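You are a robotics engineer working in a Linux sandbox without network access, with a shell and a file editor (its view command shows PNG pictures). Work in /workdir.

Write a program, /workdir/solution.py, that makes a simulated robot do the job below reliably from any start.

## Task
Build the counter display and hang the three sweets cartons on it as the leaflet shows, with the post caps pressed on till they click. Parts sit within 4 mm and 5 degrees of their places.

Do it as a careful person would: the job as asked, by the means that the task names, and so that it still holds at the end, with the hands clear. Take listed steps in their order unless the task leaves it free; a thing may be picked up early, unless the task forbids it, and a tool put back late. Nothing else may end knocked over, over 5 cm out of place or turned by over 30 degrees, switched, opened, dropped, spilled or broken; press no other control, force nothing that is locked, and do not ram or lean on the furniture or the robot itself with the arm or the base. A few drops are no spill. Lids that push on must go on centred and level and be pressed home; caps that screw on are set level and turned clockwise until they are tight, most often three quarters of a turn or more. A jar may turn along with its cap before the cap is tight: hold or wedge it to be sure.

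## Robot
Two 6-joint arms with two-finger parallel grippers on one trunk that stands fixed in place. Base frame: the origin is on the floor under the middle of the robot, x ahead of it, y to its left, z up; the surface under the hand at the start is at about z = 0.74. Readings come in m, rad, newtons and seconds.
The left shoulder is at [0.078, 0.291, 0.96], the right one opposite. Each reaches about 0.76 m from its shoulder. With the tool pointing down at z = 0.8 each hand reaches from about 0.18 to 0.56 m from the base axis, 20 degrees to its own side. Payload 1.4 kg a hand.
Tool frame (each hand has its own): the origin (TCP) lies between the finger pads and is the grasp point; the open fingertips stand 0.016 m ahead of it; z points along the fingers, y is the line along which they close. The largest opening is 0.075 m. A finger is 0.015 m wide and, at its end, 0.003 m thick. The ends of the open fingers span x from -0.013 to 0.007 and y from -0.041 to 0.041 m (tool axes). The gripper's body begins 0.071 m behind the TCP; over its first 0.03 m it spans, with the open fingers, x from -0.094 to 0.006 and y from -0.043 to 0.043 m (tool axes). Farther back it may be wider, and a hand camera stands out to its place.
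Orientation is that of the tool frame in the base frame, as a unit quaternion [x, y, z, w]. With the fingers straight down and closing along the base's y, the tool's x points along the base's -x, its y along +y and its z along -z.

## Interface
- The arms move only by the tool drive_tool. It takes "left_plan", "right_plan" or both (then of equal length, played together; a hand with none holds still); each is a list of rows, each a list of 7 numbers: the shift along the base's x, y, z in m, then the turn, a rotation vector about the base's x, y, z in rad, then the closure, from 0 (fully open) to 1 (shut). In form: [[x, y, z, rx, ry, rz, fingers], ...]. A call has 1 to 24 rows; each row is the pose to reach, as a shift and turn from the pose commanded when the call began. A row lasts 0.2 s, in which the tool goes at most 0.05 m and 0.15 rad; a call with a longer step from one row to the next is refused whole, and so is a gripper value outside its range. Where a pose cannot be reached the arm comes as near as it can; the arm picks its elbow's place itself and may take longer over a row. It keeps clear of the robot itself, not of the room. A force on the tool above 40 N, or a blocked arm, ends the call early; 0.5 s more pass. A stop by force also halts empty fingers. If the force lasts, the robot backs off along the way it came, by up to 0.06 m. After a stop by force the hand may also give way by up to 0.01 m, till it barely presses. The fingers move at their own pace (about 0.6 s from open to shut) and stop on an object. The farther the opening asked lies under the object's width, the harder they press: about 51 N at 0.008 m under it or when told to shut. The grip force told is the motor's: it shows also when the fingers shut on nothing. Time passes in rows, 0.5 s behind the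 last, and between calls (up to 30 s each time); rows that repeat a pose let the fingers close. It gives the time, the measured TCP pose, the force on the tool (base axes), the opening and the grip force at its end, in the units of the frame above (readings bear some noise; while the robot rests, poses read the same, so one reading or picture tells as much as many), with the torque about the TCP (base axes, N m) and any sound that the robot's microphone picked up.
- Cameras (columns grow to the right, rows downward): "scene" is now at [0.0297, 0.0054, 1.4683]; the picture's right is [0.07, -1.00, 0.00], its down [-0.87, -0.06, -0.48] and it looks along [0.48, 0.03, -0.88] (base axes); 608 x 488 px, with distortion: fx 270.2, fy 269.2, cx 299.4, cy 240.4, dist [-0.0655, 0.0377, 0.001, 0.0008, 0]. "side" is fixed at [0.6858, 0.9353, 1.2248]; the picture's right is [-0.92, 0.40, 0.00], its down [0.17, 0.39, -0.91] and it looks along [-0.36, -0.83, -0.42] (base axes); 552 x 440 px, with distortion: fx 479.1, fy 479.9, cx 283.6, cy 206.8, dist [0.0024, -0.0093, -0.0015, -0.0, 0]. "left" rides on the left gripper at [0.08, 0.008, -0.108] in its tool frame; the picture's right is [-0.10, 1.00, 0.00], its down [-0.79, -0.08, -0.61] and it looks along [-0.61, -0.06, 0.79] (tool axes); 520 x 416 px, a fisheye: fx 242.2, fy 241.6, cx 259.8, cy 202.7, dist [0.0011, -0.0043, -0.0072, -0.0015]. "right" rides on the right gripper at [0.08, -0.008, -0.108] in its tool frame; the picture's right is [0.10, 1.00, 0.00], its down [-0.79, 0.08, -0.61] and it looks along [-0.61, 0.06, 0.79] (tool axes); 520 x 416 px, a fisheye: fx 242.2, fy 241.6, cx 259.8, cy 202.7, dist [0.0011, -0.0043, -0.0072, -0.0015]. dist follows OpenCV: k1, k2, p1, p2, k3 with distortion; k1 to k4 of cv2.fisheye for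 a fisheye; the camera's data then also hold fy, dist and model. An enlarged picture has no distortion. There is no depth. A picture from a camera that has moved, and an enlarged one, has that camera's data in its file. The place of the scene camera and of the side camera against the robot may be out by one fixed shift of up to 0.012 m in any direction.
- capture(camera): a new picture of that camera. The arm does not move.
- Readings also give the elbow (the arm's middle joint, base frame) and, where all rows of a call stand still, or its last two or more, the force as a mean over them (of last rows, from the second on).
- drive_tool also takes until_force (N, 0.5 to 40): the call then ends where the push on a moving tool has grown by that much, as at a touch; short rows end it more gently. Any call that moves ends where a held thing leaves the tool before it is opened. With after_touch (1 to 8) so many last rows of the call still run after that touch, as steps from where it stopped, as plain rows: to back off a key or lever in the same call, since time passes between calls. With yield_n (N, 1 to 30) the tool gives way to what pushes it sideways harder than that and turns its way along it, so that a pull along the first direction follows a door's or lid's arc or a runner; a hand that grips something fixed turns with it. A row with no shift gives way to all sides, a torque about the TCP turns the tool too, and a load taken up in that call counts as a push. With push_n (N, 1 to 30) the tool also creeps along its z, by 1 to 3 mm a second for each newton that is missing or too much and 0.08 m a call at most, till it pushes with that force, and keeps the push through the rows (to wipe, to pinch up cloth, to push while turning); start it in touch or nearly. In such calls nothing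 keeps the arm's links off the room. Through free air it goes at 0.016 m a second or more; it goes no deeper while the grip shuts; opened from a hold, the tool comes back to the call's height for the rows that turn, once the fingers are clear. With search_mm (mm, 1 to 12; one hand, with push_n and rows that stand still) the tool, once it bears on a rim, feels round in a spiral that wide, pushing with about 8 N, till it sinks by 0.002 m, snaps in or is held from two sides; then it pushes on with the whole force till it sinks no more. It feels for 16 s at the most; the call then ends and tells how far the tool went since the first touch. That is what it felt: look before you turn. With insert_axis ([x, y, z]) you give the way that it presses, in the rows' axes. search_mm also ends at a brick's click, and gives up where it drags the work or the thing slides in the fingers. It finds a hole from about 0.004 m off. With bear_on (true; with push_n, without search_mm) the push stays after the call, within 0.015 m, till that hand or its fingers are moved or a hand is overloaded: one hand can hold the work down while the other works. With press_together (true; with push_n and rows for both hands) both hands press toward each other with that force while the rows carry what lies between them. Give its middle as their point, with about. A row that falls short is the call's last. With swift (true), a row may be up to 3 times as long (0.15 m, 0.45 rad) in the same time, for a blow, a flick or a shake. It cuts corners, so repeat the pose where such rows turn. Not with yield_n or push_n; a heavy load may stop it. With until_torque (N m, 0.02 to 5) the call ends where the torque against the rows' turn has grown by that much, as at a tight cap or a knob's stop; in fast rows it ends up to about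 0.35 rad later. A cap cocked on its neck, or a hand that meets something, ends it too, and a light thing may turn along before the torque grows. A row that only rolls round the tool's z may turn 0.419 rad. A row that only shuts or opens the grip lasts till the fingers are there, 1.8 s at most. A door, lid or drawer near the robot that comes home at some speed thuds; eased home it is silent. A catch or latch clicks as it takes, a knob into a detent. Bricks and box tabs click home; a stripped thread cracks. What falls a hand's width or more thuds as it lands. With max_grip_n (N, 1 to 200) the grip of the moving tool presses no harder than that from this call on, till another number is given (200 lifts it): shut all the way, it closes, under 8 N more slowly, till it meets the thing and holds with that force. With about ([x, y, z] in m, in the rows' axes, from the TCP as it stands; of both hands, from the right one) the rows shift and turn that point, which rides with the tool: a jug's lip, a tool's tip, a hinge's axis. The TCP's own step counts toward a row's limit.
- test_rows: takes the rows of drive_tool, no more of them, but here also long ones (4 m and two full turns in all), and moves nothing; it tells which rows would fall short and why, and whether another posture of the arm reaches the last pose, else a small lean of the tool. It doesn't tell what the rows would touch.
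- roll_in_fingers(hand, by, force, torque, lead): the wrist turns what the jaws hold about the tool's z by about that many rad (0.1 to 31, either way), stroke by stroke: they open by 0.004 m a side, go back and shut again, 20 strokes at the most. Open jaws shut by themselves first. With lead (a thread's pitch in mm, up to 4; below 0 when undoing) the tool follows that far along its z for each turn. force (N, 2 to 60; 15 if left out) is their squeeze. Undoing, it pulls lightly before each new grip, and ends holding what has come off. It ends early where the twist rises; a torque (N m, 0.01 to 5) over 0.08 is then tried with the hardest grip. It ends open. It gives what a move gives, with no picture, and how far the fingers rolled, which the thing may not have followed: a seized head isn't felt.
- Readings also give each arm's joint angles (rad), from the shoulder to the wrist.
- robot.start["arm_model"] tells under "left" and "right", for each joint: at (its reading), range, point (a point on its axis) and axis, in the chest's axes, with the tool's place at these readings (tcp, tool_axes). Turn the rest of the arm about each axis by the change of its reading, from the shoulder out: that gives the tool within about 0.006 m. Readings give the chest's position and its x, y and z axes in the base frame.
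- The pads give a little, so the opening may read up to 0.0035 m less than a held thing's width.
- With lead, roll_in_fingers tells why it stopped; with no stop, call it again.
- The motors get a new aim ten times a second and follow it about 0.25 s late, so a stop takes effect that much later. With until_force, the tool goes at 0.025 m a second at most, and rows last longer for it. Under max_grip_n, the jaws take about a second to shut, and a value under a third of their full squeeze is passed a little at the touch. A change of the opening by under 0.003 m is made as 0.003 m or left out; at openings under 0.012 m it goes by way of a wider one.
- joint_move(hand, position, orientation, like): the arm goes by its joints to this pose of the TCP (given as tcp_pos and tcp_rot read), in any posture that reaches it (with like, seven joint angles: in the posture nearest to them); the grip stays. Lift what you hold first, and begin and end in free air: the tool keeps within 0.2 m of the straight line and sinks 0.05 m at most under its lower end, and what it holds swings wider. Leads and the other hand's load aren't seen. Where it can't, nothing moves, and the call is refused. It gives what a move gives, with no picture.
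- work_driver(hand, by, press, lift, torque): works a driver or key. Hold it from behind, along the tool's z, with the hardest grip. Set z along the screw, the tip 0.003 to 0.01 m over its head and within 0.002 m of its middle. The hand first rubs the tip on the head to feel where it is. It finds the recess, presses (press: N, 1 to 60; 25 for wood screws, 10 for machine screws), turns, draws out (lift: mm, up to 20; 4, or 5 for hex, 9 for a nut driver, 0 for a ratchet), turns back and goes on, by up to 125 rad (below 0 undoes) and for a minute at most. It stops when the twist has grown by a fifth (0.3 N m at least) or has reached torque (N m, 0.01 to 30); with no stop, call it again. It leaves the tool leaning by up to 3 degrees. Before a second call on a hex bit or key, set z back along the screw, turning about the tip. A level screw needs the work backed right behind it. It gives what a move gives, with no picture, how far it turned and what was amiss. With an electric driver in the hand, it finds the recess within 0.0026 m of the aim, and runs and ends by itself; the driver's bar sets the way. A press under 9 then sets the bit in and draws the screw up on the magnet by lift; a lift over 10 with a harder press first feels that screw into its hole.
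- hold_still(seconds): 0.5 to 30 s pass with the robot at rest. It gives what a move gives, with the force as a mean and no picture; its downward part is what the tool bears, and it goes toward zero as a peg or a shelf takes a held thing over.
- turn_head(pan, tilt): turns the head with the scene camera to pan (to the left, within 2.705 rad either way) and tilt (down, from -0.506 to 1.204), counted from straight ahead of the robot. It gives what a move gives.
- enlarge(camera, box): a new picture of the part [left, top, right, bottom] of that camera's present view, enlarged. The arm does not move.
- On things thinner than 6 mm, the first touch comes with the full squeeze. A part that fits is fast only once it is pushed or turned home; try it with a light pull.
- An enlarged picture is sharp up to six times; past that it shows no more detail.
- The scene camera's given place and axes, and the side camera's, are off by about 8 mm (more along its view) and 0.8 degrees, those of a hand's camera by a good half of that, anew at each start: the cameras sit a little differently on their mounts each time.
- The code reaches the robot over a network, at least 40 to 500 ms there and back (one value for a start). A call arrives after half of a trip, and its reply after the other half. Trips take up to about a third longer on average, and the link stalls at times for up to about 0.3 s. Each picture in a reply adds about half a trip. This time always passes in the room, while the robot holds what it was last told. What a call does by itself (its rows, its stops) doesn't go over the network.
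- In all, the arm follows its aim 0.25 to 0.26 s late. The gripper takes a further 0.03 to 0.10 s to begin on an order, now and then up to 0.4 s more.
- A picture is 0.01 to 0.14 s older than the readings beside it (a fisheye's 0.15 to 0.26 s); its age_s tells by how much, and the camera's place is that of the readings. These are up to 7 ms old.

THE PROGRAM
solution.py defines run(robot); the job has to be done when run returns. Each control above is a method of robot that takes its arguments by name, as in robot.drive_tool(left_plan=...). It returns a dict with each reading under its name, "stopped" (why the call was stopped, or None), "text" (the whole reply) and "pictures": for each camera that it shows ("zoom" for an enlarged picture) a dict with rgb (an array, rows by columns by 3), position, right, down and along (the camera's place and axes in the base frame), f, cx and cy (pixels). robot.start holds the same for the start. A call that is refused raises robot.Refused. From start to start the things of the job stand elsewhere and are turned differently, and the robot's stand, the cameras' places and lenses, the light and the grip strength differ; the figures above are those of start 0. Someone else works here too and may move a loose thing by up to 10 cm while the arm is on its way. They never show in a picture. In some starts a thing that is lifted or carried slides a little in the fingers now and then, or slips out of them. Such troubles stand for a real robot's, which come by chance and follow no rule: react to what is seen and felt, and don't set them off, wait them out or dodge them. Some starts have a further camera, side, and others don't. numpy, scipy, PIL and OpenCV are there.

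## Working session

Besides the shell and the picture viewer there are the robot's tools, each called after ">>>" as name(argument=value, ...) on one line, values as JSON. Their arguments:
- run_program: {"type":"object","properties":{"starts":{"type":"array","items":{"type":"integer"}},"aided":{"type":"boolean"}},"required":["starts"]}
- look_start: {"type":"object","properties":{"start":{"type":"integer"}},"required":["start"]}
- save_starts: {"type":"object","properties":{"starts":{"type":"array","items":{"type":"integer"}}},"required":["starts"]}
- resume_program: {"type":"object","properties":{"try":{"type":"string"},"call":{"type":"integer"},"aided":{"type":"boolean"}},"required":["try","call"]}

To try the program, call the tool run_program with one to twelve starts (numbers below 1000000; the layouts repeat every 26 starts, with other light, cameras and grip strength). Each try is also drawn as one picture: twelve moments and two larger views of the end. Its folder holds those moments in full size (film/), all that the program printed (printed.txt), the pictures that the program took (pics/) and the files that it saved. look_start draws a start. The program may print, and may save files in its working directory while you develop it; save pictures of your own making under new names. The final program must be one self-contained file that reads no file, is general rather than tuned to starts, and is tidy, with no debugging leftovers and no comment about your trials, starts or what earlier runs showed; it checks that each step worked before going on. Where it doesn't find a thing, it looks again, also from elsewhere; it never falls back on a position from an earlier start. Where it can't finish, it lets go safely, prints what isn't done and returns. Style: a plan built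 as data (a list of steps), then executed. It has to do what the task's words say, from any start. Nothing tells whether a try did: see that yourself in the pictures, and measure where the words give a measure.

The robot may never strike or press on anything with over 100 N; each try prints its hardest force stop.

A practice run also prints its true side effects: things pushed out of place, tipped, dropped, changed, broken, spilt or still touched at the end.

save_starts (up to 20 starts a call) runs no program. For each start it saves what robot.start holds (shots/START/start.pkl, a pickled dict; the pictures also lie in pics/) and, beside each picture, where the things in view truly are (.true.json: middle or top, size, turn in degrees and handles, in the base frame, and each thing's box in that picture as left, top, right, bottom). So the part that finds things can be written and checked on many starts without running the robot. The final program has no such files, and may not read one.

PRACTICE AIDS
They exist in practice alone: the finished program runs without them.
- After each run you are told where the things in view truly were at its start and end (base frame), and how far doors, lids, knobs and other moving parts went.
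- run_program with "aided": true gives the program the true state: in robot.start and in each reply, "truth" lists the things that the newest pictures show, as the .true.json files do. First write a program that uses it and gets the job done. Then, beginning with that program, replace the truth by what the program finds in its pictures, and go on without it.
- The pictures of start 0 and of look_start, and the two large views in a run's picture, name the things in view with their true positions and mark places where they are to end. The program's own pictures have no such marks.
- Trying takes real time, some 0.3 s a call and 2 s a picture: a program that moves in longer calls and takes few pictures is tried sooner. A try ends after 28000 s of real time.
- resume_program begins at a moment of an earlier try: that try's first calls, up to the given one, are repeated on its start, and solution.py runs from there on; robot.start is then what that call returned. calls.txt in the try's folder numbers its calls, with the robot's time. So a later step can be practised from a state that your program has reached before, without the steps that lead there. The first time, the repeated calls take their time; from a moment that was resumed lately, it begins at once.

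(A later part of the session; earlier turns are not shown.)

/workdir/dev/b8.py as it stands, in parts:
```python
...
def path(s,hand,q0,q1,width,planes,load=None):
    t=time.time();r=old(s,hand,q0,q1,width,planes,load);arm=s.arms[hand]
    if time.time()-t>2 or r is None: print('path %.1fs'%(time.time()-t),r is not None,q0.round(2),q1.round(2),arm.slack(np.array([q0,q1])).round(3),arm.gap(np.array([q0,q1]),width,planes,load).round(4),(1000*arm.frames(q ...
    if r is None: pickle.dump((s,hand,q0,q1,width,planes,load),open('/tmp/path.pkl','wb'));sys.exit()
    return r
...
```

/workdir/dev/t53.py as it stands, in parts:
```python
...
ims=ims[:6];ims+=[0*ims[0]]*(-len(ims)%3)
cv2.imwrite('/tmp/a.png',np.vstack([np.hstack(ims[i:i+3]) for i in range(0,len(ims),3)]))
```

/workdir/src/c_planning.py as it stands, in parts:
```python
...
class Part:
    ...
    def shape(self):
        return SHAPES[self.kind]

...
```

View /tmp/ends.png

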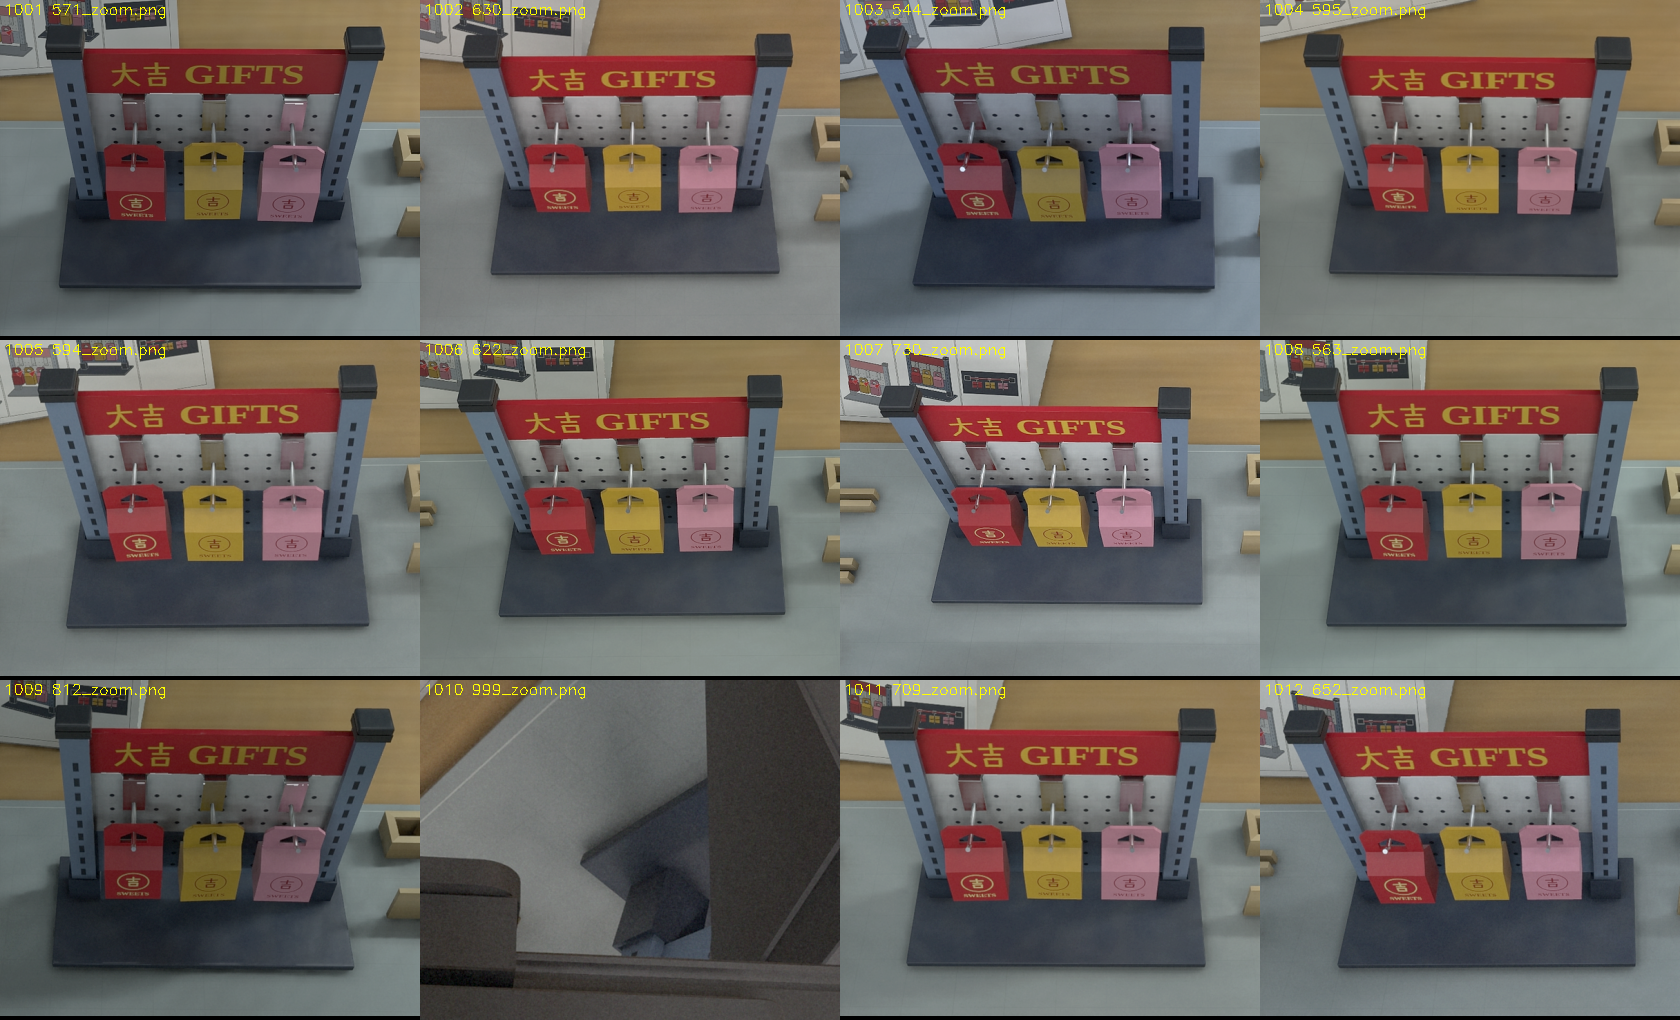

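```bash
cd /workdir && head -5 runs/036_start1010/calls.txt | cut -c1-250; wc -l runs/036_start1010/calls.txt; grep -n -i -E "click|thud|left the|stopp|force" runs/036_start1010/calls.txt | cut -c1-220 | head -60
```

```text
1 5.0 s drive_tool
2 6.3 s turn_head
3 6.5 s capture
4 8.3 s enlarge
5 8.7 s enlarge
1512 runs/036_start1010/calls.txt
```

```bash
cd /workdir && sed -n 1,420p src/g_job.py
```

```text
from f_robot import *  # DEV


# ---------------------------------------------------------------- keeping track of the parts

# Left-hand tool poses in the base frame (mm, then lean, heading and roll in degrees); the right hand's are mirrored.
LOOKOUTS = [(300, 250, 1000, 0, 0, 0), (350, 200, 970, 20, -50, 20), (330, 120, 980, 10, 40, -50), (380, 280, 960, 5, -20, -70)]
FOUND = 0.15


def ball(middle, radius):
    return middle + radius * np.vstack([np.zeros(3), np.eye(3), -np.eye(3)])


def nearest_same(part, T, like):
    """Pose T, turned so that the part looks the same and comes nearest to the pose like."""
    return max((T @ same for same in SAME[part.kind]), key=lambda S: np.trace(S[:3, :3].T @ like[:3, :3]))


def doubt(part, frame, spread):
    """Covariance of a part's pose about its middle, from the spread of its shifts and turns in a frame of its own."""
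    middle = inv(frame) @ pose(part.shape.centre)
    J = untwist(inv(middle) @ twist(1e-5 * np.eye(6)) @ middle).T / 1e-5 * spread
    return J @ J.T


def in_fingers(hand):
    return doubt(hand.part, hand.grasp.tool, sigmas(0.8, 0.6) if hand.shown else sigmas((4, 1, 4), (1.2, 5, 1.2)))


def in_place(part):
    """How a part may sit in its fixture or in the display."""
    shift, angle = {"foot": (0.7, 0.15), "post": (0.7, 0.7), "hook": (1.5, 1.5), "cap": (1.5, 2), "carton": (4, 4)}.get(part.kind, (1.5, 1))
    return doubt(part, np.eye(4), sigmas(shift, angle))


def toppled(part, T):
    """How well pose T suits a post that has fallen over. Its ends look alike, but the lower one stays about where it came down."""
    if part.last is None:
        return 0
    end = -np.sign(part.last[2, 2]) * 0.125 * Z
    return 0.15 * T[:3, 2] @ part.last[:3, 2] - norm((apply(T @ pose(part.shape.centre), end) - apply(part.last, end))[:2])


class Eyes:
    """Finds the parts and measures where they are."""

    def __init__(self, rig):
        self.rig, self.world, self.hands = rig, rig.world, rig.hands
        self.earlier = {}       # for each loose part, the views of it since it last moved
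        self.lettering = np.nan     # of the sign, as it stood in its rack

    def lookout(self, hand, k):
        x, y, z, lean, heading, roll = LOOKOUTS[k]
        side = hand.arm.side
        T = inv(self.world.kit) @ at(x, side * y, z, rot(Z, side * heading * DEG) @ rot(Y, -lean * DEG) @ rot(Z, side * roll * DEG) @ DOWN)
        q = hand.arm.solve(T)
        return self.look_from(hand, q) if hand.arm.gap(q[None], OPEN, self.world.planes(hand.index))[0] > 0.02 else []

    def look_from(self, hand, q, spots=()):
        self.hands[1 - hand.index].park()
        try:
            hand.travel(q, OPEN)
            return self.rig.look(hand, spots=spots)[1]
        except Trouble:
            hand.withdraw()
            return []

    def survey(self):
        """Finds the head's place and the loose things, and learns each arm's errors."""
        tiles = self.rig.tiles()
        self.rig.fit_head(tiles, sigmas(3, 0.5))
        views, sign = self.rig.head_views(tiles), self.world.in_seat("rack sign")
        self.lettering = lettering(sign.pose, views, self.world.standing([sign]))
        self.locate_lost(views)
        for hand in self.hands:
            views += [view for k in range(len(LOOKOUTS)) for view in self.lookout(hand, k)]
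            hand.park()
        for part in self.world.loose():
            self.recognise(part, views)
        self.locate_lost(views)

    def lost(self):
        return [p for p in self.world.parts if p.pose is None]

    def ways_to_sit(self, part, seat):
        """The poses in which a lost part may be in a seat. A carton that hung there may have turned, or slid along the peg."""
        T = self.world.as_built(seat).pose
        hung = part.kind == "carton" and part.last is not None and norm(part.last[:3, 3] - apply(T, part.shape.centre)) < 0.03
        return [T @ at(x) @ turn(Z, a) for x in (0, 9, 18) for a in (0, 17, -17, 34, -34)] if hung else [T]

    def locate_lost(self, views, enough=FOUND):
        """Looks for each lost part in the seats of its kind, and lying anywhere. Gives the poses that are too doubtful."""
        hunches = {}
        for part in self.lost():
            bodies = self.world.standing()
            seats = self.world.free_seats(part)
            options = [(*confirm(part, T, views, bodies), seat) for seat in seats for T in self.ways_to_sit(part, seat)]
            options = [option for option in options if option[0] > (0.25 if part.shape.radius > 0.1 else FOUND)]
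            if not any(score > 2 * FOUND for score, _, _ in options):
                options.append((*search(part, views, bodies), None))
            score, T, seat = max(options, key=lambda option: option[0])
            if score > enough:
                part.lay(T, seat)
                self.earlier[part] = best_views(views, part.middle, lambda view: 1)
                self.tell_way_round(part, views)
            elif score > FOUND:
                hunches[part] = T
                TRACE.say("hunch", round(score, 2), (1000 * apply(T, part.shape.centre)).round())  # DEV
            TRACE.found(self, part)  # DEV
        return hunches

    def recognise(self, part, views):
        """Finds a loose part anew near where it was. If the views show that place and it is not there, it counts as lost."""
        bodies = self.world.standing([part])
        if all(view.clear(apply(part.pose, part.shape.points), bodies).mean() < 0.25 for view in views):
            TRACE.say("out of sight", part.name)  # DEV
            return
        earlier = self.earlier.pop(part, [])
        score, T = identify(part, part.middle, views, bodies)
        if score < 2 * FOUND and (by_edges := confirm(part, part.pose, views, bodies))[0] > 2 * FOUND:
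            score, T = by_edges
        if score > FOUND and earlier and norm(apply(T, part.shape.centre) - part.middle) < 7 * MM:
            both, S = identify(part, part.middle, views + earlier, bodies)
            T, earlier = (S, earlier) if both > 0.75 * score else (T, [])
        else:
            earlier = []
        if score > FOUND:
            kept = T[:3, 2] @ part.pose[:3, 2]
            T = T @ TURNED_OVER[part.kind] if (part.kind == "post" or part.belief) * kept < -0.3 else T
            part.lay(nearest_same(part, T, part.pose))
            part.belief *= kept**2
            self.earlier[part] = best_views(views + earlier, part.middle, lambda view: 1)
            self.tell_way_round(part, views)
        else:
            part.missed += (part.middle,)
            part.lose()
        TRACE.found(self, part, score, views)  # DEV

    def tell_way_round(self, part, views):
        """Turns a part's pose over if a cap's mouth, the sign's lettering or a post's fall shows that it is so. Tells whether it did."""
        if part.kind not in TURNED_OVER or part.seat and part.seat.mates:
            return False
        bodies, over = self.world.standing([part]), part.pose @ TURNED_OVER[part.kind]
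        evidence = {"cap": lambda T: hollowness(T, views, bodies),
                    "sign": lambda T: 2 * likeness(self.lettering, lettering(T, views, bodies)),
                    "post": lambda T: toppled(part, T)}[part.kind]
        pro, contra = evidence(part.pose), evidence(over)
        belief = part.belief + pro - contra
        part.belief = min(abs(belief), 1.3)
        TRACE.say("way round", "%.2f %.2f %.2f" % (pro, contra, belief), "FLIP" * int(belief < 0))  # DEV
        if belief < 0:
            part.pose = over
        return belief < 0

    def gone(self, part, view):
        """Whether a view shows bare ground where a loose part should be."""
        if not colour_tells(part, part.middle):
            return False
        projection, vote = view.patch(part, part.middle, self.world.standing([part]))
        return vote[outlines(part.shape, projection @ part.pose[None], vote.shape)[0] > 0].mean() < -0.4

    def glance(self):
        """Looks whether the loose things are still where they were, and finds those that are not."""
        def shows_edges(part):
            views = self.rig.head_views([self.rig.close_up(ball(part.middle, part.shape.radius))])
            return confirm(part, part.pose, views, self.world.standing([part]))[0] > 2 * FOUND

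        view, = self.rig.head_views([self.rig.capture("scene")])
        moved = [part for part in self.world.loose() if self.gone(part, view) and not shows_edges(part)]
        for part in moved:
            TRACE.say("gone", part.name)  # DEV
            part.lose()
        if moved:
            self.find_lost()

    def find_lost(self):
        """Searches from the head, then from the free hands. A doubtful find is taken only when no better one turns up."""
        for hand in self.hands:
            hand.park()
        views = self.rig.head_views(self.rig.tiles())
        for part in self.world.loose():
            if any(self.gone(part, view) for view in views):
                self.recognise(part, views)
        for _ in range(0 if any(hand.part for hand in self.hands) else 5):
            hunches = self.locate_lost(views, 2 * FOUND)
            if self.lost():
                views += self.look_for(part := self.world.rng.choice(self.lost()), hunches.get(part), views)
        self.locate_lost(views)
        for hand in self.hands:
            hand.park()

    def look_for(self, part, hunch, views):
        """Looks from a hand at where a lost part is likeliest: at a hunch, or near its last place and not yet well seen."""
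        points, bodies = np.mgrid[-250:230:24, -540:540:24, 16:17].reshape(3, -1).T * MM, self.world.standing([part])
        odds = 0.03 + (0 * points[:, 0] if part.last is None else np.exp(-(norm(points[:, :2] - part.last[:2, 3], axis=1) / 0.14) ** 2))
        spot = None if hunch is None else apply(hunch, part.shape.centre)
        if hunch is not None:
            odds += np.exp(-(norm((points - spot)[:, :2], axis=1) / 0.05) ** 2) * 0.03 / part.shape.radius * odds.sum() / 10
        for view in views:
            odds *= 1 - 0.75 * view.clear(points, bodies) * ramp(view.grain(points), 0.3 * part.shape.radius, 0.08 * part.shape.radius)
        odds *= (planes_of(bodies) @ np.insert(points, 3, 1, axis=1).T).max(1).min(0) > 0
        (q, merit), hand = max(((self.world.vantage(hand.index, hand.calibration.mount, points, odds), hand) for hand in self.hands),
                               key=lambda option: option[0][1])
        TRACE.say("look for", part.name, hand.name, round(merit / odds.sum(), 2), (1000 * points[odds.argmax()]).round(), (1000 * hand.arm.frames(q)[-1][:3, 3]).round())  # DEV
        return self.look_from(hand, q, [ball(points[odds.argmax()], max(0.08, part.shape.radius))])

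    def measure(self, hand, part, point):
        """Looks closely at a part that the hand is about to take at point, or has just left."""
        if part.seat.name == "table":
            self.recognise(part, self.rig.look(hand, spots=[ball(part.middle, min(part.shape.radius * 1.4, 0.1))], unsure=[part])[1])
        elif all(self.rig.look(hand, {part: wide * in_place(part)}, [ball(point, 0.04)])[0][part] < SURE for wide in (1, 16)):
            part.lose()
        if part.pose is None:
            raise Trouble(f"the {part.name} is not where it was")

    def check_hold(self, hand, seat=None):
        """Measures how the part sits in the fingers, and where the parts stand that make the seat."""
        part, mates = hand.part, self.world.mates(seat) if seat else []
        mine = apply(part.pose, part.shape.points)
        spots = [mine[::7]] if part.kind == "post" or not mates else []
        for mate in mates:
            theirs = apply(mate.pose, mate.shape.points)
            apart = norm(mine[:, None] - theirs, axis=2)
            close = apart < apart.min() + 0.022
            spots.append(np.vstack([mine[close.any(1)], theirs[close.any(0)]]))
        for wide, enough in ((1, SURE if hand.shown else 0.42), (1 if hand.shown else 10, 0.36), (1, SURE), (1, SURE)):
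            doubts = {part: wide * in_fingers(hand), **{mate: in_place(mate) for mate in mates}}
            before = [mate.pose for mate in mates]
            quality, views = self.rig.look(hand, doubts, spots)
            for mate, T in zip(mates, before):
                mate.pose = mate.pose if self.world.sits_well(mate) else T
            poor = quality[part] < enough
            slid = (part.kind in TELLING_SIDE or poor and wide > 1) and self.seek_in_hand(hand, views, far=poor or not hand.shown)
            if not (poor or slid):
                if part.kind == "post":
                    slide = slot_shift(part.pose, views, self.world.standing([part]))
                    slide[2, 3] and TRACE.say("slots", slide[2, 3])  # DEV
                    part.pose, hand.grasp = part.pose @ slide, replace(hand.grasp, tool=inv(slide) @ hand.grasp.tool)
                break
            hand.shown = False
        hand.baffled = hand.baffled + 1 if poor else 0
        if poor:
            raise Trouble(f"the {part.name} is not to be made out in the {hand.name} hand")
        return views

    def seek_in_hand(self, hand, views, far):
        """Tries whether the part fits clearly better slid, swung or tipped in the fingers, or turned flat to the pads."""
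        part, grasp, tool = hand.part, hand.grasp.tool, hand.tool
        closing = grasp[:3, 1]
        flat = Rotation.align_vectors([np.sign(closing) * (np.abs(closing) == np.abs(closing).max())], [closing])[0].as_matrix()
        holds = [grasp, pose(grasp[:3, 3], flat @ grasp[:3, :3])][:1 + (hand.grasp.skew > 4 * DEG)]
        if hand.reading("width") < hand.grasp.width - 4 * MM:
            holds += tipped(part.shape, grasp, hand.reading("width") + MM)
        shifts = [*itertools.product((0, 10, -10), (0, 10, 22, 34, 46)), *np.outer((-20, -30, -40), tool[2, [0, 2]])]
        moves = np.array([at(x, 0, z + 8) @ turn(Y, a) @ at(z=-8) for a in (0, -15, 15, -30, 30, -50, 50, -75, 75)[:9 if far else 3]
                          for x, z in shifts[:None if far and abs(a) < 20 else 1]])
        holds = np.concatenate([hold @ inv(moves) for hold in holds])
        holds = holds[(gap(PADS, holds, part.shape.planes) < 6 * MM) & (hand_gap(holds, hand.reading("width"), part.shape.planes) > -8 * MM)]
        bodies = self.world.standing([part])

        def between_pads(hold, spread):
            T, match = fit_part(part, tool @ inv(hold), views, bodies, spread)
            return T, match * (gap(PADS, (inv(T) @ tool)[None], part.shape.planes)[0] < MM) * ramp(tint(part, T, views, bodies), 0, 0.4)

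        T, present = between_pads(grasp, sigmas(0.4, 0.4))
        T, match = max([(T, present)] + [between_pads(hold, sigmas(4, 5)) for hold in holds], key=lambda fit: fit[1])
        better = match > np.clip(0.4, present + 0.07, present + 0.25) and not same_pose(part, T, part.pose, 1.5 * MM, 3 * DEG)
        TRACE.say("seek in hand" if better else "holds", "%.2f %.2f" % (present, match), (step_between(part.pose, T) / sigmas(1, 1)).round())  # DEV
        if better:
            part.pose, hand.grasp = T, replace(hand.grasp, tool=inv(T) @ tool, width=np.array(hand.reading("width") + MM))
        return better

    def present(self, hand):
        """Shows a held hook or cap to the head, as the hand's own camera sees it from one side only. Tells whether it moved."""
        part = hand.part
        if hand.shown or part.kind not in TELLING_SIDE:
            return False
        self.hands[1 - hand.index].park()
        hand.travel(self.world.showing(part, hand.grasp, hand.joints, self.rig.head[:3, 3]))
        TRACE.say("present", part.name)  # DEV
        if self.tell_way_round(part, self.check_hold(hand)):
            hand.grasp = replace(hand.grasp, tool=TURNED_OVER[part.kind] @ hand.grasp.tool)
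            self.check_hold(hand)
        hand.shown = True
        return True

    def astride(self, hand, seat):
        """Whether the held hook's lip is behind the board. If it cannot be seen, it is taken to be."""
        hand.shown = False
        with contextlib.suppress(Trouble):
            self.check_hold(hand, seat)
        x, _, z = apply(inv(self.world.as_built(seat).pose) @ hand.part.pose, np.array([5.2, 0, -17]) * MM)
        TRACE.say("astride", (1000 * np.array([x, z])).round(1))  # DEV
        return x > 0 and z < -4 * MM


# ---------------------------------------------------------------- handling the parts

# Shifts (mm) with which one try after another aims at a seat.
NUDGES = [(0, 0), (0, 0), (0, 1), (0, -1), (1, 0), (-1, 0), (1.4, 1.4), (-1.4, -1.4)]
HEADROOM = {"post": 40, "plain": 20, "notched": 20, "sign": 20}


class Handler:
    """Picks parts up, passes them from hand to hand and puts them into seats."""

    def __init__(self, rig, eyes):
        self.rig, self.eyes, self.world, self.hands = rig, eyes, rig.world, rig.hands

    def holder(self, part):
        return next((hand for hand in self.hands if hand.part is part), None)

    @contextlib.contextmanager
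    def trying(self, place, grasp):
        """Notes a grasp at a place if it ends in trouble, so that the next try differs."""
        try:
            yield
        except Trouble:
            self.world.failures.append((grasp.hand, place @ grasp.tool))
            raise

    def close_in(self, hand, part, grasp, back):
        """From the stand-off to the grasp; shuts the fingers."""
        T = part.pose @ grasp.tool
        hand.aim = hand.read
        self.eyes.earlier.pop(part, None)
        stopped = hand.slide(T @ pose(0.8 * back), T, until_force=12)
        if not stopped and hand.off(T) < 8 * MM:
            by_a_tooth = part.kind == "notched" and grasp.width > 0.02      # it is so low that the fingers must touch the notches' floors
            hand.settle(part.pose @ at(z=-1.8 * by_a_tooth) @ grasp.tool, 1.3 * MM)
            if np.ptp(part.shape.corners @ part.pose[2, :3]) < 8 * MM:
                hand.press(T, 2)
        if hand.off(T) < 5 * MM and hand.take(part, grasp):
            return
        hand.slide(T @ pose(back))
        raise Trouble(f"the {hand.name} hand did not get hold of the {part.name}")

    def pick(self, hand, part, grasp):
        """Takes a part out of its seat, unless a close look shows that it lies otherwise than the grasp needs."""
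        self.hands[1 - hand.index].park()
        back = self.world.reach(part, self.world.exit(part), grasp[None])[1][0]
        expected = part.pose
        hand.travel_to(part.pose @ grasp.tool @ pose(back), opening(grasp.width))
        self.eyes.measure(hand, part, apply(part.pose, grasp.tool[:3, 3]))
        seat = self.world.exit(part)
        if same_pose(part, expected, part.pose, 2 * MM, 2.5 * DEG) or (
                same_pose(part, expected, part.pose, 8 * MM, 12 * DEG) and np.isfinite(self.world.reach(part, seat, grasp[None])[0][0])):
            self.close_in(hand, part, grasp, back)
            *way, last = [T @ grasp.tool for T in seat.poses()[1:]]
            hand.slide(*way, self.with_headroom(hand, last))
            self.secure(hand)

    def secure(self, hand):
        """Measures how a part is held, and gets it clear of its seat even if it has slid down in the fingers."""
        for _ in range(0 if self.eyes.present(hand) else 3):
            self.eyes.check_hold(hand)
            if not hand.lift_clear():
                break

    def with_headroom(self, hand, T):
        """Tool pose T, raised as far as the arm can go toward the height by which the part may slide down in the fingers."""
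        poses = pose(np.linspace(0, 60 if hand.baffled else HEADROOM.get(hand.part.kind, 0), 5)[:, None] * MM * Z) @ T
        q = hand.arm.solve(poses)
        clear = hand.arm.gap(q, hand.grasp.width, self.world.planes(hand.index, [hand.part]), hand.load)
        easy = (hand.arm.slack(q) > 2 * LEAST_SLACK) & (clear > min(clear[0] - MM, 0.01))
        return poses[np.append(easy[1:], False).argmin()]

    def hand_over(self, giver, leg):
        part, taker = giver.part, self.hands[1 - giver.index]
        taker.park()
        giver.travel_to(leg.seat.pose @ giver.grasp.tool)
        self.eyes.check_hold(giver)
        back = self.world.meeting(part, leg.seat.pose, leg.taker, leg.grasp)[1]
        away = self.world.meeting(part, leg.seat.pose, leg.grasp, leg.taker)[1]
        taker.travel_to(part.pose @ leg.taker.tool @ pose(back), opening(leg.taker.width))
        spots = [ball(apply(part.pose, leg.taker.tool[:3, 3]), 0.05)]
        if self.rig.look(taker, {part: doubt(part, pose(part.shape.centre), sigmas(3, 2.5))}, spots)[0][part] < SURE:
            raise Trouble(f"the {taker.name} hand does not see the {part.name}")
        self.close_in(taker, part, leg.taker, back)
        giver.let_go()
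        giver.slide(giver.tool @ pose(away))
        giver.park()
        self.secure(taker)

    def line_up(self, hand, seat, nudge):
        """Brings the held part to the start of its way into a seat. Gives the tool's poses along that way."""
        for _ in range(4):
            if self.eyes.present(hand):
                hand.travel_to(self.world.as_built(seat).poses()[-1] @ hand.grasp.tool)
            if seat.name != "table" or hand.baffled:
                self.eyes.check_hold(hand, seat)
            way = [at(*nudge) @ T @ hand.grasp.tool for T in self.world.as_built(seat).poses()[::-1]]
            if hand.arm.slack(hand.arm.solve(np.array(way))).min() < -0.015:
                raise Trouble(f"the {hand.part.name} has turned too far in the fingers")
            corners = apply(inv(hand.grasp.tool), hand.part.shape.corners)
            heights = corners @ way[0][2, :3]
            near = hand.off(way[0], corners) < 7 * MM
            hand.settle(way[0], (1.2 if seat.mouth else 3) * MM, corners[heights < heights.min() + 0.02])
            if near and (hand.shown or hand.part.kind not in TELLING_SIDE):
                break
        return way

    @staticmethod
    def rub(hand, T, radius, lift):
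        """Moves the part round in a circle, lift mm higher than tool pose T has it, and ends at T."""
        middle = pose(apply(T @ inv(hand.grasp.tool), hand.part.shape.centre))
        hand.slide(*[middle @ at(radius * np.cos(a), radius * np.sin(a), lift) @ turn(Z, 0.4 * radius * np.cos(3 * a)) @ inv(middle) @ T
                     for a in np.arange(9) * np.pi / 4], T)

    def pass_rim(self, hand, seat, way):
        """Lowers the part a little past the seat's rim. While it catches there, it is rubbed round in wider circles."""
        depth = min(12, seat.mouth + 1)
        T = at(z=seat.mouth - depth - seat.way[0][2]) @ way[-2]
        hand.slide(*way[1:-1], T, step=0.008)
        for radius in (2.5, 4.5, None):
            sunk = depth - hand.above(T) / MM
            TRACE.say("probe", round(sunk, 1))  # DEV
            if sunk > min(6, seat.mouth / 2.5):
                return True
```

```bash
cd /workdir && sed -n 420,790p src/g_job.py
```

```text
                return True
            if radius:
                self.rub(hand, T, radius, max(depth - 6, 0))
        return False

    def enter(self, hand, seat, way):
        """Takes the part along the way into the seat. Tells whether it went in."""
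        if seat.mouth:
            if not self.pass_rim(hand, seat, way):
                return False
        elif len(way) > 2:
            if hand.slide(*way[1:-1], until_force=6) or hand.off(way[-2]) > 6 * MM:
                return False
            hand.settle(way[-2], 1.3 * MM)
        if seat.way == HOOK_WAY:
            self.find_notch(hand, way[-1])
            return self.eyes.astride(hand, seat)
        end = self.stop_short(hand, way[-1]) if seat.name.startswith("grooves") else way[-1]
        stopped = hand.slide(end, until_force=10)
        for force in (2, 5):
            if not stopped and hand.above(end) > 2.5 * MM:
                hand.press(end, force)
        TRACE.say("entered", round(hand.above(end) / MM, 1), "short", round((end - way[-1])[2, 3] / MM))  # DEV
        return hand.above(end) < (15 if seat.name == "table" else 25 if hand.part.kind == "post" else 5) * MM

    def stop_short(self, hand, T):
        """Tool pose T, raised if the hand, as it now holds the panel, would come down on a post."""
        poses = pose(np.arange(0, 13, 2)[:, None] * MM * Z) @ T
        clear = hand.arm.gap(hand.arm.solve(poses), opening(hand.grasp.width), self.world.planes(hand.index, [hand.part]))
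        return poses[np.minimum(clear, MM).argmax()]

    @staticmethod
    def find_notch(hand, T):
        """Lowers a hook whose lip is behind the board. While it lands on a tooth, it is lifted and tried to the side."""
        hand.slide(T, step=0.005)
        for aside in (0, 1.3, -1.3, 2.4, -2.4):
            TRACE.say("entered", round(hand.above(T) / MM, 1), (1000 * step_between(T, hand.tool)).round(1))  # DEV
            if hand.above(T) < 4 * MM:
                break
            hand.slide(at(0, aside, 11) @ T)
            hand.settle(at(0, aside, 11) @ T, 0.8 * MM, inv(hand.grasp.tool)[None, :3, 3])
            hand.slide(at(y=aside) @ T, step=0.005)

    def press_home(self, part):
        """Presses a cap down on its middle with the shut fingertips, harder and harder, till it clicks."""
        presses = fingertip_presses((0, 0, part.shape.corners[:, 2].max() / MM))
        cost, backs = self.world.reach(part, replace(part.seat, pose=part.pose, way=up(5)), presses)
        best = (cost + presses.cost).argmin()
        if not np.isfinite(cost[best]):
            raise Trouble(f"there is no way to press the {part.name}")
        hand, press, clicks = self.hands[presses.hand[best]], presses[best], self.rig.clicks
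        TRACE.say("press", hand.name, press.tool[:3, 2].round(2), press.tool[:3, 0].round(2), cost[best].round(2))  # DEV
        with self.trying(part.pose, press):
            self.hands[1 - hand.index].park()
            hand.travel_to(part.pose @ press.tool @ pose(backs[best]), 0)
            self.eyes.measure(hand, part, part.middle)
            T = self.world.as_built(part.seat).pose @ press.tool
            hand.slide(at(z=10) @ T)
            hand.settle(at(z=10) @ T, MM)
            hand.slide(T, step=0.005)
            for force in (7, 13, 17, 21, 25, 30):
                hand.press(T, force)
                TRACE.say("cap", force, (1000 * step_between(T, hand.tool)).round(1), hand.reading("force"))  # DEV
                if self.rig.clicks > clicks or norm((hand.tool - T)[:2, 3]) > 7 * MM:
                    break
            hand.press(T, 0)
            hand.slide(at(z=10) @ T, T @ pose(backs[best]))
            part.clicked = self.rig.clicks > clicks
            self.eyes.measure(hand, part, part.middle)
            if not part.clicked:
                raise Trouble(f"the {part.name} did not click")

    def put(self, hand, leg):
        """Brings the held part into a seat, lets go, backs off and looks at it."""
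        part, seat, clicks = hand.part, leg.seat, self.rig.clicks
        back = self.world.reach(part, seat, leg.grasp[None])[1][0]
        self.hands[1 - hand.index].park()
        hand.travel_to(self.with_headroom(hand, self.world.as_built(seat).poses()[-1] @ hand.grasp.tool))
        for nudge in NUDGES:
            way = self.line_up(hand, seat, nudge)
            if self.enter(hand, seat, way):
                break
            hand.slide(*way[-2::-1])
            hand.shown = False
            if part.kind not in TELLING_SIDE:
                self.eyes.seek_in_hand(hand, self.eyes.check_hold(hand, seat), far=True)
        else:
            raise Trouble(f"the {part.name} does not go into place")
        hand.let_go(barely=seat.way == PEG_WAY)
        seat, part.clicked = SEATS.get(seat.name, seat), self.rig.clicks > clicks
        part.lay(nearest_same(part, self.world.as_built(seat).pose, seat.pose), seat)
        point = hand.tool[:3, 3]
        hand.slide(hand.tool @ pose(back), step=0.008)
        self.eyes.measure(hand, part, point)

    def route(self, part, goal, without=()):
        hand = self.holder(part)
        return self.world.route(part, hand.grasp[None] if hand else self.world.pickups(part, without), goal, without)

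    def bring(self, part, goal, leg=None):
        """Takes a part to the goal seat, by way of other seats or the other hand where one grasp will not do."""
        for _ in range(12):
            if hand := self.holder(part):
                self.eyes.present(hand)
            if not leg or hand and not (hand.index == leg.grasp.hand
                                        and same_pose(part, inv(hand.grasp.tool), inv(leg.grasp.tool), 2 * MM, 3 * DEG)):
                planned, leg = leg, self.route(part, goal)
                if planned and planned.final and leg and not leg.final:
                    self.world.failures.append((planned.grasp.hand, planned.seat.pose @ planned.grasp.tool))
            TRACE.leg(self, part, leg)  # DEV
            if leg is None:
                raise Trouble(f"no way to bring the {part.name} there")
            if not hand:
                with self.trying(part.pose, leg.grasp):
                    self.pick(self.hands[leg.grasp.hand], part, leg.grasp)
                leg = leg if self.holder(part) else None
            elif leg.taker is not None:
                with self.trying(leg.seat.pose, leg.taker):
                    self.hand_over(hand, leg)
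            else:
                with self.trying(leg.seat.pose, leg.grasp):
                    self.put(hand, leg)
                if leg.final:
                    return
                leg = None
        raise Trouble(f"the {part.name} does not get any nearer")

    def get_rid(self, hand):
        """Puts down whatever the hand holds, wherever it can. A part that is not to be made out is set on the mat by feel."""
        if not hand.part:
            return
        bolder, blind = replace(hand.grasp, leeway=4 * hand.grasp.leeway), hand.baffled > 1
        leg = self.world.riddance(hand.part, hand.grasp, blind) or self.world.riddance(hand.part, bolder, blind)
        if leg is None:
            raise Trouble(f"there is nowhere to put the {hand.part.name} down")
        with self.trying(leg.seat.pose, leg.grasp):
            if blind:
                self.hands[1 - hand.index].park()
                hand.travel_to(self.with_headroom(hand, leg.seat.poses()[-1] @ hand.grasp.tool))
                hand.unload()
            else:
                self.put(hand, leg)


# ---------------------------------------------------------------- the job

@dataclass(frozen=True)
class Step:
    words: str
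    kind: str
    goal: str
    colour: str = None
    action: str = "place"

    def takes(self, part):
        return part.kind == self.kind and self.colour in (None, part.colour)


PLAN = [
    Step("the left post into the foot", "post", "socket 0"),
    Step("the right post into the foot", "post", "socket 1"),
    Step("the plain pegboard into the grooves", "plain", "grooves plain"),
    Step("the notched pegboard into the grooves", "notched", "grooves notched"),
    Step("the left hook into its notch", "hook", "notch 0"),
    Step("the middle hook into its notch", "hook", "notch 1"),
    Step("the right hook into its notch", "hook", "notch 2"),
    Step("the sign into the grooves", "sign", "grooves sign"),
    Step("the left cap onto its post", "cap", "top 0"),
    Step("the left cap pressed till it clicks", "cap", "top 0", action="press"),
    Step("the right cap onto its post", "cap", "top 1"),
    Step("the right cap pressed till it clicks", "cap", "top 1", action="press"),
    Step("the red carton onto the left hook", "carton", "peg 0", "red"),
    Step("the yellow carton onto the middle hook", "carton", "peg 1", "yellow"),
    Step("the pink carton onto the right hook", "carton", "peg 2", "pink"),
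]
MOST_SETBACKS, MOST_CHECKS, MOST_SECONDS = 14, 4, 3000


class Job:
    def __init__(self, robot, plan):
        self.plan, self.finished, self.given_up, self.checks = plan, set(), set(), collections.Counter()
        self.rig = Rig(robot)
        self.world, self.hands = self.rig.world, self.rig.hands
        self.eyes = Eyes(self.rig)
        self.handler = Handler(self.rig, self.eyes)
        self.world.parts += [Part(f"{step.colour} carton", "carton", None, None, step.colour) for step in plan if step.colour]
        self.world.parts += [Part("cap", "cap", None, None, "black") for step in plan if step.action == "press"]

    def is_done(self, step):
        part = self.world.in_seat(step.goal)
        return part and (part.clicked if step.action == "press" else step in self.finished)

    def undone(self):
        return [step for step in self.plan if not self.is_done(step)]

    def goal_of(self, part):
        steps = [step for step in self.plan if step.takes(part)]
        return SEATS[min(steps, key=lambda step: norm(SEATS[step.goal].pose[:3, 3] - part.middle)).goal]

    def put_aside(self, part, helps=lambda: True):
        """Moves a loose part to a better place, one at which helps() holds."""
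        T, seat = part.pose, part.seat
        for leg in self.world.asides(part, self.goal_of(part)):
            part.lay(leg.seat.pose)
            good = helps()
            part.lay(T, seat)
            if good:
                self.handler.bring(part, leg.seat, leg)
                return True
        return False

    def clear_behind(self):
        """Moves the loose things that the display would shut in, each when it is easiest to get at."""
        for part in self.world.loose():
            if part.kind in SET_DOWN and part.middle[0] > -0.06 and (later := self.world.built().hardship(part)) > 2.8:
                now, soon = self.world.hardship(part), self.world.built(["post"]).hardship(part)
                TRACE.say("behind", part.name, "%.1f %.1f %.1f" % (now, soon, later))  # DEV
                if now < later - 0.7 and (now < soon + 0.3 or all(self.world.in_seat(f"socket {i}") for i in (0, 1))):
                    self.put_aside(part)

    def clear_way(self, part, goal):
        """Moves a loose thing that stands in the way of a part."""
        others = [p for p in self.world.loose() if p is not part and p.kind in SET_DOWN]
        others.sort(key=lambda p: min(norm(p.middle - part.middle), norm(p.middle - goal.pose[:3, 3])))
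        for count in (1, 2, 3):
            for group in itertools.combinations(others[:5 - count // 2], count):
                if self.handler.route(part, goal, group):
                    for blocker in group:
                        TRACE.say("blocker", blocker.name)  # DEV
                        if self.put_aside(blocker, lambda: self.handler.route(part, goal, [p for p in group if p is not blocker])):
                            return
        if part in self.world.loose() or part.kind == "carton":
            part.cramped = min(part.cramped + 1.5, 4.5)
        if part in self.world.loose():
            self.eyes.recognise(part, self.eyes.look_for(part, part.pose, []))
        raise Trouble(f"there is no way to get at the {part.name}")

    def candidates(self, step):
        """The parts that could be used for a step, the handiest first."""
        used = [self.world.in_seat(other.goal) for other in self.finished if other is not step]
        spare = [p for p in self.world.parts if step.takes(p) and p not in used]
        if all(p.pose is None for p in spare):
            self.eyes.find_lost()
        spare = [p for p in spare if p.pose is not None]
        if not spare:
            raise Trouble(f"no {step.kind} is to be found")
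        return sorted(spare, key=lambda p: (p is not self.world.in_seat(step.goal), self.handler.holder(p) is None, -p.middle[1]))

    def place(self, step):
        """Works on bringing a part to its seat. The step is finished only once the part has been seen to sit well."""
        goal, part = SEATS[step.goal], self.world.in_seat(step.goal)
        self.finished.discard(step)
        if part and step.takes(part):
            self.checks[step] += 1
            TRACE.say("sits", part.name, (step_between(self.world.as_built(part.seat).pose @ pose(part.shape.centre), nearest_same(part, part.pose, part.seat.pose) @ pose(part.shape.centre)) / sigmas(1, 1)).round(1))  # DEV
            if self.world.sits_well(part, roughly=part.kind == "cap"):
                return self.finished.add(step)
            if self.checks[step] > MOST_CHECKS:
                print(f"Left askew: {step.words}.")
                return self.finished.add(step)
        for hand in self.hands:
            if hand.part and (hand.baffled > 1 or not step.takes(hand.part)):
                self.handler.get_rid(hand)
        self.eyes.glance()
        if step.kind in ("post", "plain") and not any(hand.part for hand in self.hands):
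            self.clear_behind()
        parts = self.candidates(step)
        if self.world.in_seat(step.goal) is not part:
            return
        for part in parts:
            if leg := self.handler.route(part, goal):
                return self.handler.bring(part, goal, leg)
            if hand := self.handler.holder(part):
                return self.handler.get_rid(hand)
        self.clear_way(parts[0], goal)

    def press(self, step):
        """Presses a cap home. If it will not click, it is set on anew where it sits askew, and in the end left as it is."""
        part = self.world.in_seat(step.goal)
        self.checks[step] += 1
        if self.checks[step] % 3 == 0 and not self.world.sits_well(part):
            self.handler.bring(part, SEATS[step.goal])
        elif self.checks[step] > 5:
            self.given_up.add(step)
        else:
            self.handler.press_home(part)

    def inspect(self):
        """Looks the finished display over from the head, and tells whether all is well. A carton that hangs askew is hung anew.

        The parts that rest on all the others tell for them.
        """
        for hand in self.hands:
            hand.park()
        views = self.rig.head_views([self.rig.close_up(ball(0.14 * Z, 0.15))])
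        for step in self.plan:
            if step.action == "place" and step.kind in ("sign", "cap", "carton"):
                part = self.world.in_seat(step.goal)
                bodies, ideal, centre = self.world.standing([part]), self.world.as_built(part.seat).pose, pose(part.shape.centre)
                score, T = confirm(part, part.pose, views, bodies)
                TRACE.found(self, part)  # DEV
                if score < FOUND:
                    part.lose()
                    raise Trouble(f"the {part.name} is no longer in its place")
                T = nearest_same(part, confirm(part, T, views, bodies)[1], ideal)
                off = step_between(ideal @ centre, T @ centre)
                TRACE.say("hangs", part.name, round(score, 2), (off / sigmas(1, 1)).round(1))  # DEV
                if step.kind == "carton" and self.checks[step] < MOST_CHECKS and (norm(off[:3]) > 6 * MM or abs(off[5]) > 4 * DEG):
                    self.finished.discard(step)
                    part.pose, part.cramped = T, 1.5
                    self.handler.bring(part, SEATS[step.goal])
                    return False
        return True

    def recover(self):
        """Gets the free hands clear, looks at the kit and at what is held, and finds what has been lost."""
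        for hand in self.hands:
            hand.withdraw()
        self.rig.follow_kit()
        for hand in self.hands:
            hand.shown = False
            if hand.part and not hand.baffled:
                with contextlib.suppress(Trouble):
                    self.handler.secure(hand)
        if self.eyes.lost():
            self.eyes.find_lost()

    def execute(self):
        """Does the first step that is still to do, again and again. Gives up after too many setbacks on one, or too much time."""
        setbacks = collections.Counter()
        chores = [self.eyes.survey]
        while max(setbacks.values(), default=0) < MOST_SETBACKS and self.rig.reply["time_s"] < MOST_SECONDS:
            step = next((step for step in self.undone() if step not in self.given_up), None)
            try:
                if chores:
                    chores.pop()()
                elif step:
                    setbacks[step] or TRACE.save(self, str(self.plan.index(step)))  # DEV
                    setbacks[step] += 0.5
                    getattr(self, step.action)(step)
                elif self.inspect():
                    return
            except Exception as trouble:
                print(f"Setback: {trouble}.")
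                TRACE.say("TROUBLE", trouble, "" if isinstance(trouble, Trouble) else "BUG " + __import__("traceback").format_exc())  # DEV
                setbacks[step] += 0.5
                self.world.seed += 1
                chores.append(self.recover)

    def leave(self):
        """Puts down what is held and takes the hands away."""
        for hand in self.hands:
            for action in [self.handler.get_rid] * 3 + [Hand.unload] + [Hand.withdraw] * 2:
                with contextlib.suppress(Trouble):
                    action(hand)


def run(robot):
    try:
        job = Job(robot, PLAN)
    except Trouble as trouble:
        return print(f"Nothing is done: {trouble}.")
    job.execute()
    job.leave()
    for step in job.undone():
        print(f"Not done: {step.words}.")
```

```bash
cd /workdir && awk '$2>640 && $2<1130' runs/036_start1010/calls.txt | awk '{printf "%s:%s:%s ", $1, int($2), substr($4,1,1)} END{print ""}' | fold -w 220; ls runs/036_start1010/pics | sed -n 1,6p; cat runs/036_start1010/pics/999_zoom.json | head -c 600
```

```text
383:641:d 384:642:d 385:647:d 386:649:d 387:649:c 388:649:e 389:650:e 390:651:c 391:651:e 392:651:e 393:653:d 394:655:d 395:656:d 396:657:d 397:659:d 398:661:d 399:661:c 400:661:e 401:665:d 402:666:d 403:671:d 404:673:d 
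405:673:c 406:679:d 407:680:d 408:681:c 409:681:e 410:681:e 411:682:c 412:682:e 413:683:e 414:685:d 415:686:d 416:687:d 417:689:d 418:690:d 419:692:d 420:693:d 421:695:d 422:695:c 423:696:e 424:697:d 425:698:d 426:704:d 
427:705:d 428:706:c 429:711:d 430:711:c 431:711:e 432:712:e 433:712:c 434:713:e 435:713:e 436:718:d 437:718:c 438:723:d 439:723:c 440:723:e 441:723:e 442:724:c 443:724:e 444:725:e 445:726:d 446:727:d 447:728:d 448:729:d 
449:730:d 450:732:d 451:733:d 452:734:d 453:735:d 454:736:d 455:736:c 456:737:e 457:737:e 458:738:c 459:738:e 460:738:e 461:740:d 462:741:d 463:745:d 464:745:c 465:750:d 466:750:c 467:750:e 468:751:e 469:751:c 470:752:e 
471:752:e 472:754:d 473:755:d 474:759:d 475:759:c 476:759:e 477:760:e 478:760:e 479:760:e 480:761:e 481:761:e 482:761:e 483:762:e 484:769:d 485:769:c 486:770:e 487:770:e 488:774:d 489:775:c 490:775:e 491:775:e 492:784:d 
493:785:c 494:785:e 495:790:d 496:791:c 497:791:e 498:801:d 499:805:d 500:805:c 501:805:e 502:806:e 503:815:d 504:820:d 505:823:d 506:823:c 507:823:e 508:824:e 509:827:d 510:828:d 511:830:d 512:831:d 513:833:d 514:834:d 
515:840:d 516:842:d 517:842:c 518:843:c 519:849:d 520:850:d 521:850:c 522:851:e 523:851:e 524:858:d 525:859:d 526:861:d 527:862:d 528:867:d 529:868:h 530:871:d 531:872:d 532:877:d 533:878:c 534:878:e 535:878:e 536:879:e 
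537:879:e 538:879:e 539:880:e 540:880:e 541:880:e 542:883:c 543:889:d 544:891:d 545:891:c 546:891:e 547:892:e 548:898:d 549:900:d 550:901:d 551:907:d 552:907:c 553:907:e 554:907:e 555:916:d 556:917:d 557:918:c 558:918:e 
559:918:e 560:920:d 561:921:d 562:923:d 563:924:d 564:925:d 565:927:d 566:929:d 567:929:c 568:930:e 569:930:e 570:934:d 571:935:c 572:935:e 573:936:e 574:938:d 575:939:d 576:940:d 577:942:d 578:943:d 579:945:d 580:946:d 
581:948:d 582:948:c 583:948:e 584:949:e 585:950:c 586:955:d 587:955:c 588:956:e 589:956:e 590:963:d 591:964:d 592:966:d 593:968:d 594:968:c 595:968:e 596:969:e 597:972:d 598:974:d 599:975:d 600:977:d 601:978:c 602:978:e 
603:978:e 604:983:d 605:989:d 606:993:d 607:993:c 608:993:e 609:1000:d 610:1001:d 611:1002:d 612:1004:d 613:1006:d 614:1006:c 615:1006:e 616:1011:d 617:1012:c 618:1012:e 619:1013:d 620:1017:d 621:1018:d 622:1019:d 623:10
21:d 624:1021:c 625:1022:e 626:1022:c 627:1028:d 628:1033:d 629:1035:d 630:1035:c 631:1035:e 632:1036:e 633:1042:d 634:1043:d 635:1045:d 636:1045:c 637:1045:e 638:1046:e 639:1052:d 640:1053:d 641:1054:c 642:1054:e 643:10
57:d 644:1058:d 645:1059:d 646:1062:d 647:1062:c 648:1062:e 649:1063:c 650:1069:d 651:1070:d 652:1070:c 653:1070:e 654:1071:e 655:1076:d 656:1077:d 657:1079:d 658:1080:d 659:1081:c 660:1081:e 661:1081:e 662:1087:d 663:10
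89:d 664:1090:c 665:1090:e 666:1092:d 667:1095:d 668:1096:d 669:1097:d 670:1099:d 671:1099:c 672:1100:e 673:1105:d 674:1105:e 675:1106:c 676:1106:e 677:1106:e 678:1107:e 679:1107:e 680:1107:e 681:1108:e 682:1108:e 683:11
08:e 684:1115:d 685:1116:d 686:1117:c 687:1117:e 688:1124:d 689:1125:d 690:1129:d 691:1129:c 
000_left.json
000_left.png
000_right.json
000_right.png
000_scene.json
000_scene.png
{"position": [0.6115, -0.1785, 0.9871], "right": [-0.7509, -0.5318, -0.3915], "down": [-0.659, 0.5649, 0.4966], "along": [-0.0429, 0.631, -0.7746], "f": 847.9, "cx": 147.8, "cy": -124.3, "age_s": 0.181}
```

```bash
cd /workdir && cat > dev/strip.py <<'E'
import sys,glob,cv2,numpy as np,os
# usage: strip.py RUNDIR first last [cols] [size] [only]
run,a,b=sys.argv[1],int(sys.argv[2]),int(sys.argv[3]); cols=int(sys.argv[4]) if len(sys.argv)>4 else 7; S=int(sys.argv[5]) if len(sys.argv)>5 else 240
only=sys.argv[6] if len(sys.argv)>6 else ''
fs=sorted([f for f in glob.glob(f'{run}/pics/*{only}.png') if a<=int(os.path.basename(f).split('_')[0])<=b],key=lambda f:int(os.path.basename(f).split('_')[0]))
ims=[]
for f in fs:
    i=cv2.imread(f); s=S/max(i.shape[:2]); i=cv2.resize(i,None,fx=s,fy=s,interpolation=cv2.INTER_AREA)
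    i=np.clip(255*(i/255.)**0.55,0,255).astype(np.uint8)
    c=np.zeros((S,S,3),np.uint8); c[:i.shape[0],:i.shape[1]]=i
    cv2.putText(c,os.path.basename(f)[:-4],(3,14),0,0.5,(0,255,255),1); ims.append(c)
while len(ims)%cols: ims.append(np.zeros((S,S,3),np.uint8))
cv2.imwrite('/tmp/a.png',np.vstack([np.hstack(ims[k:k+cols]) for k in range(0,len(ims),cols)])); print(len(fs))
E
python3 dev/strip.py runs/036_start1010 380 470 7 240 zoom
```

```text
29
```

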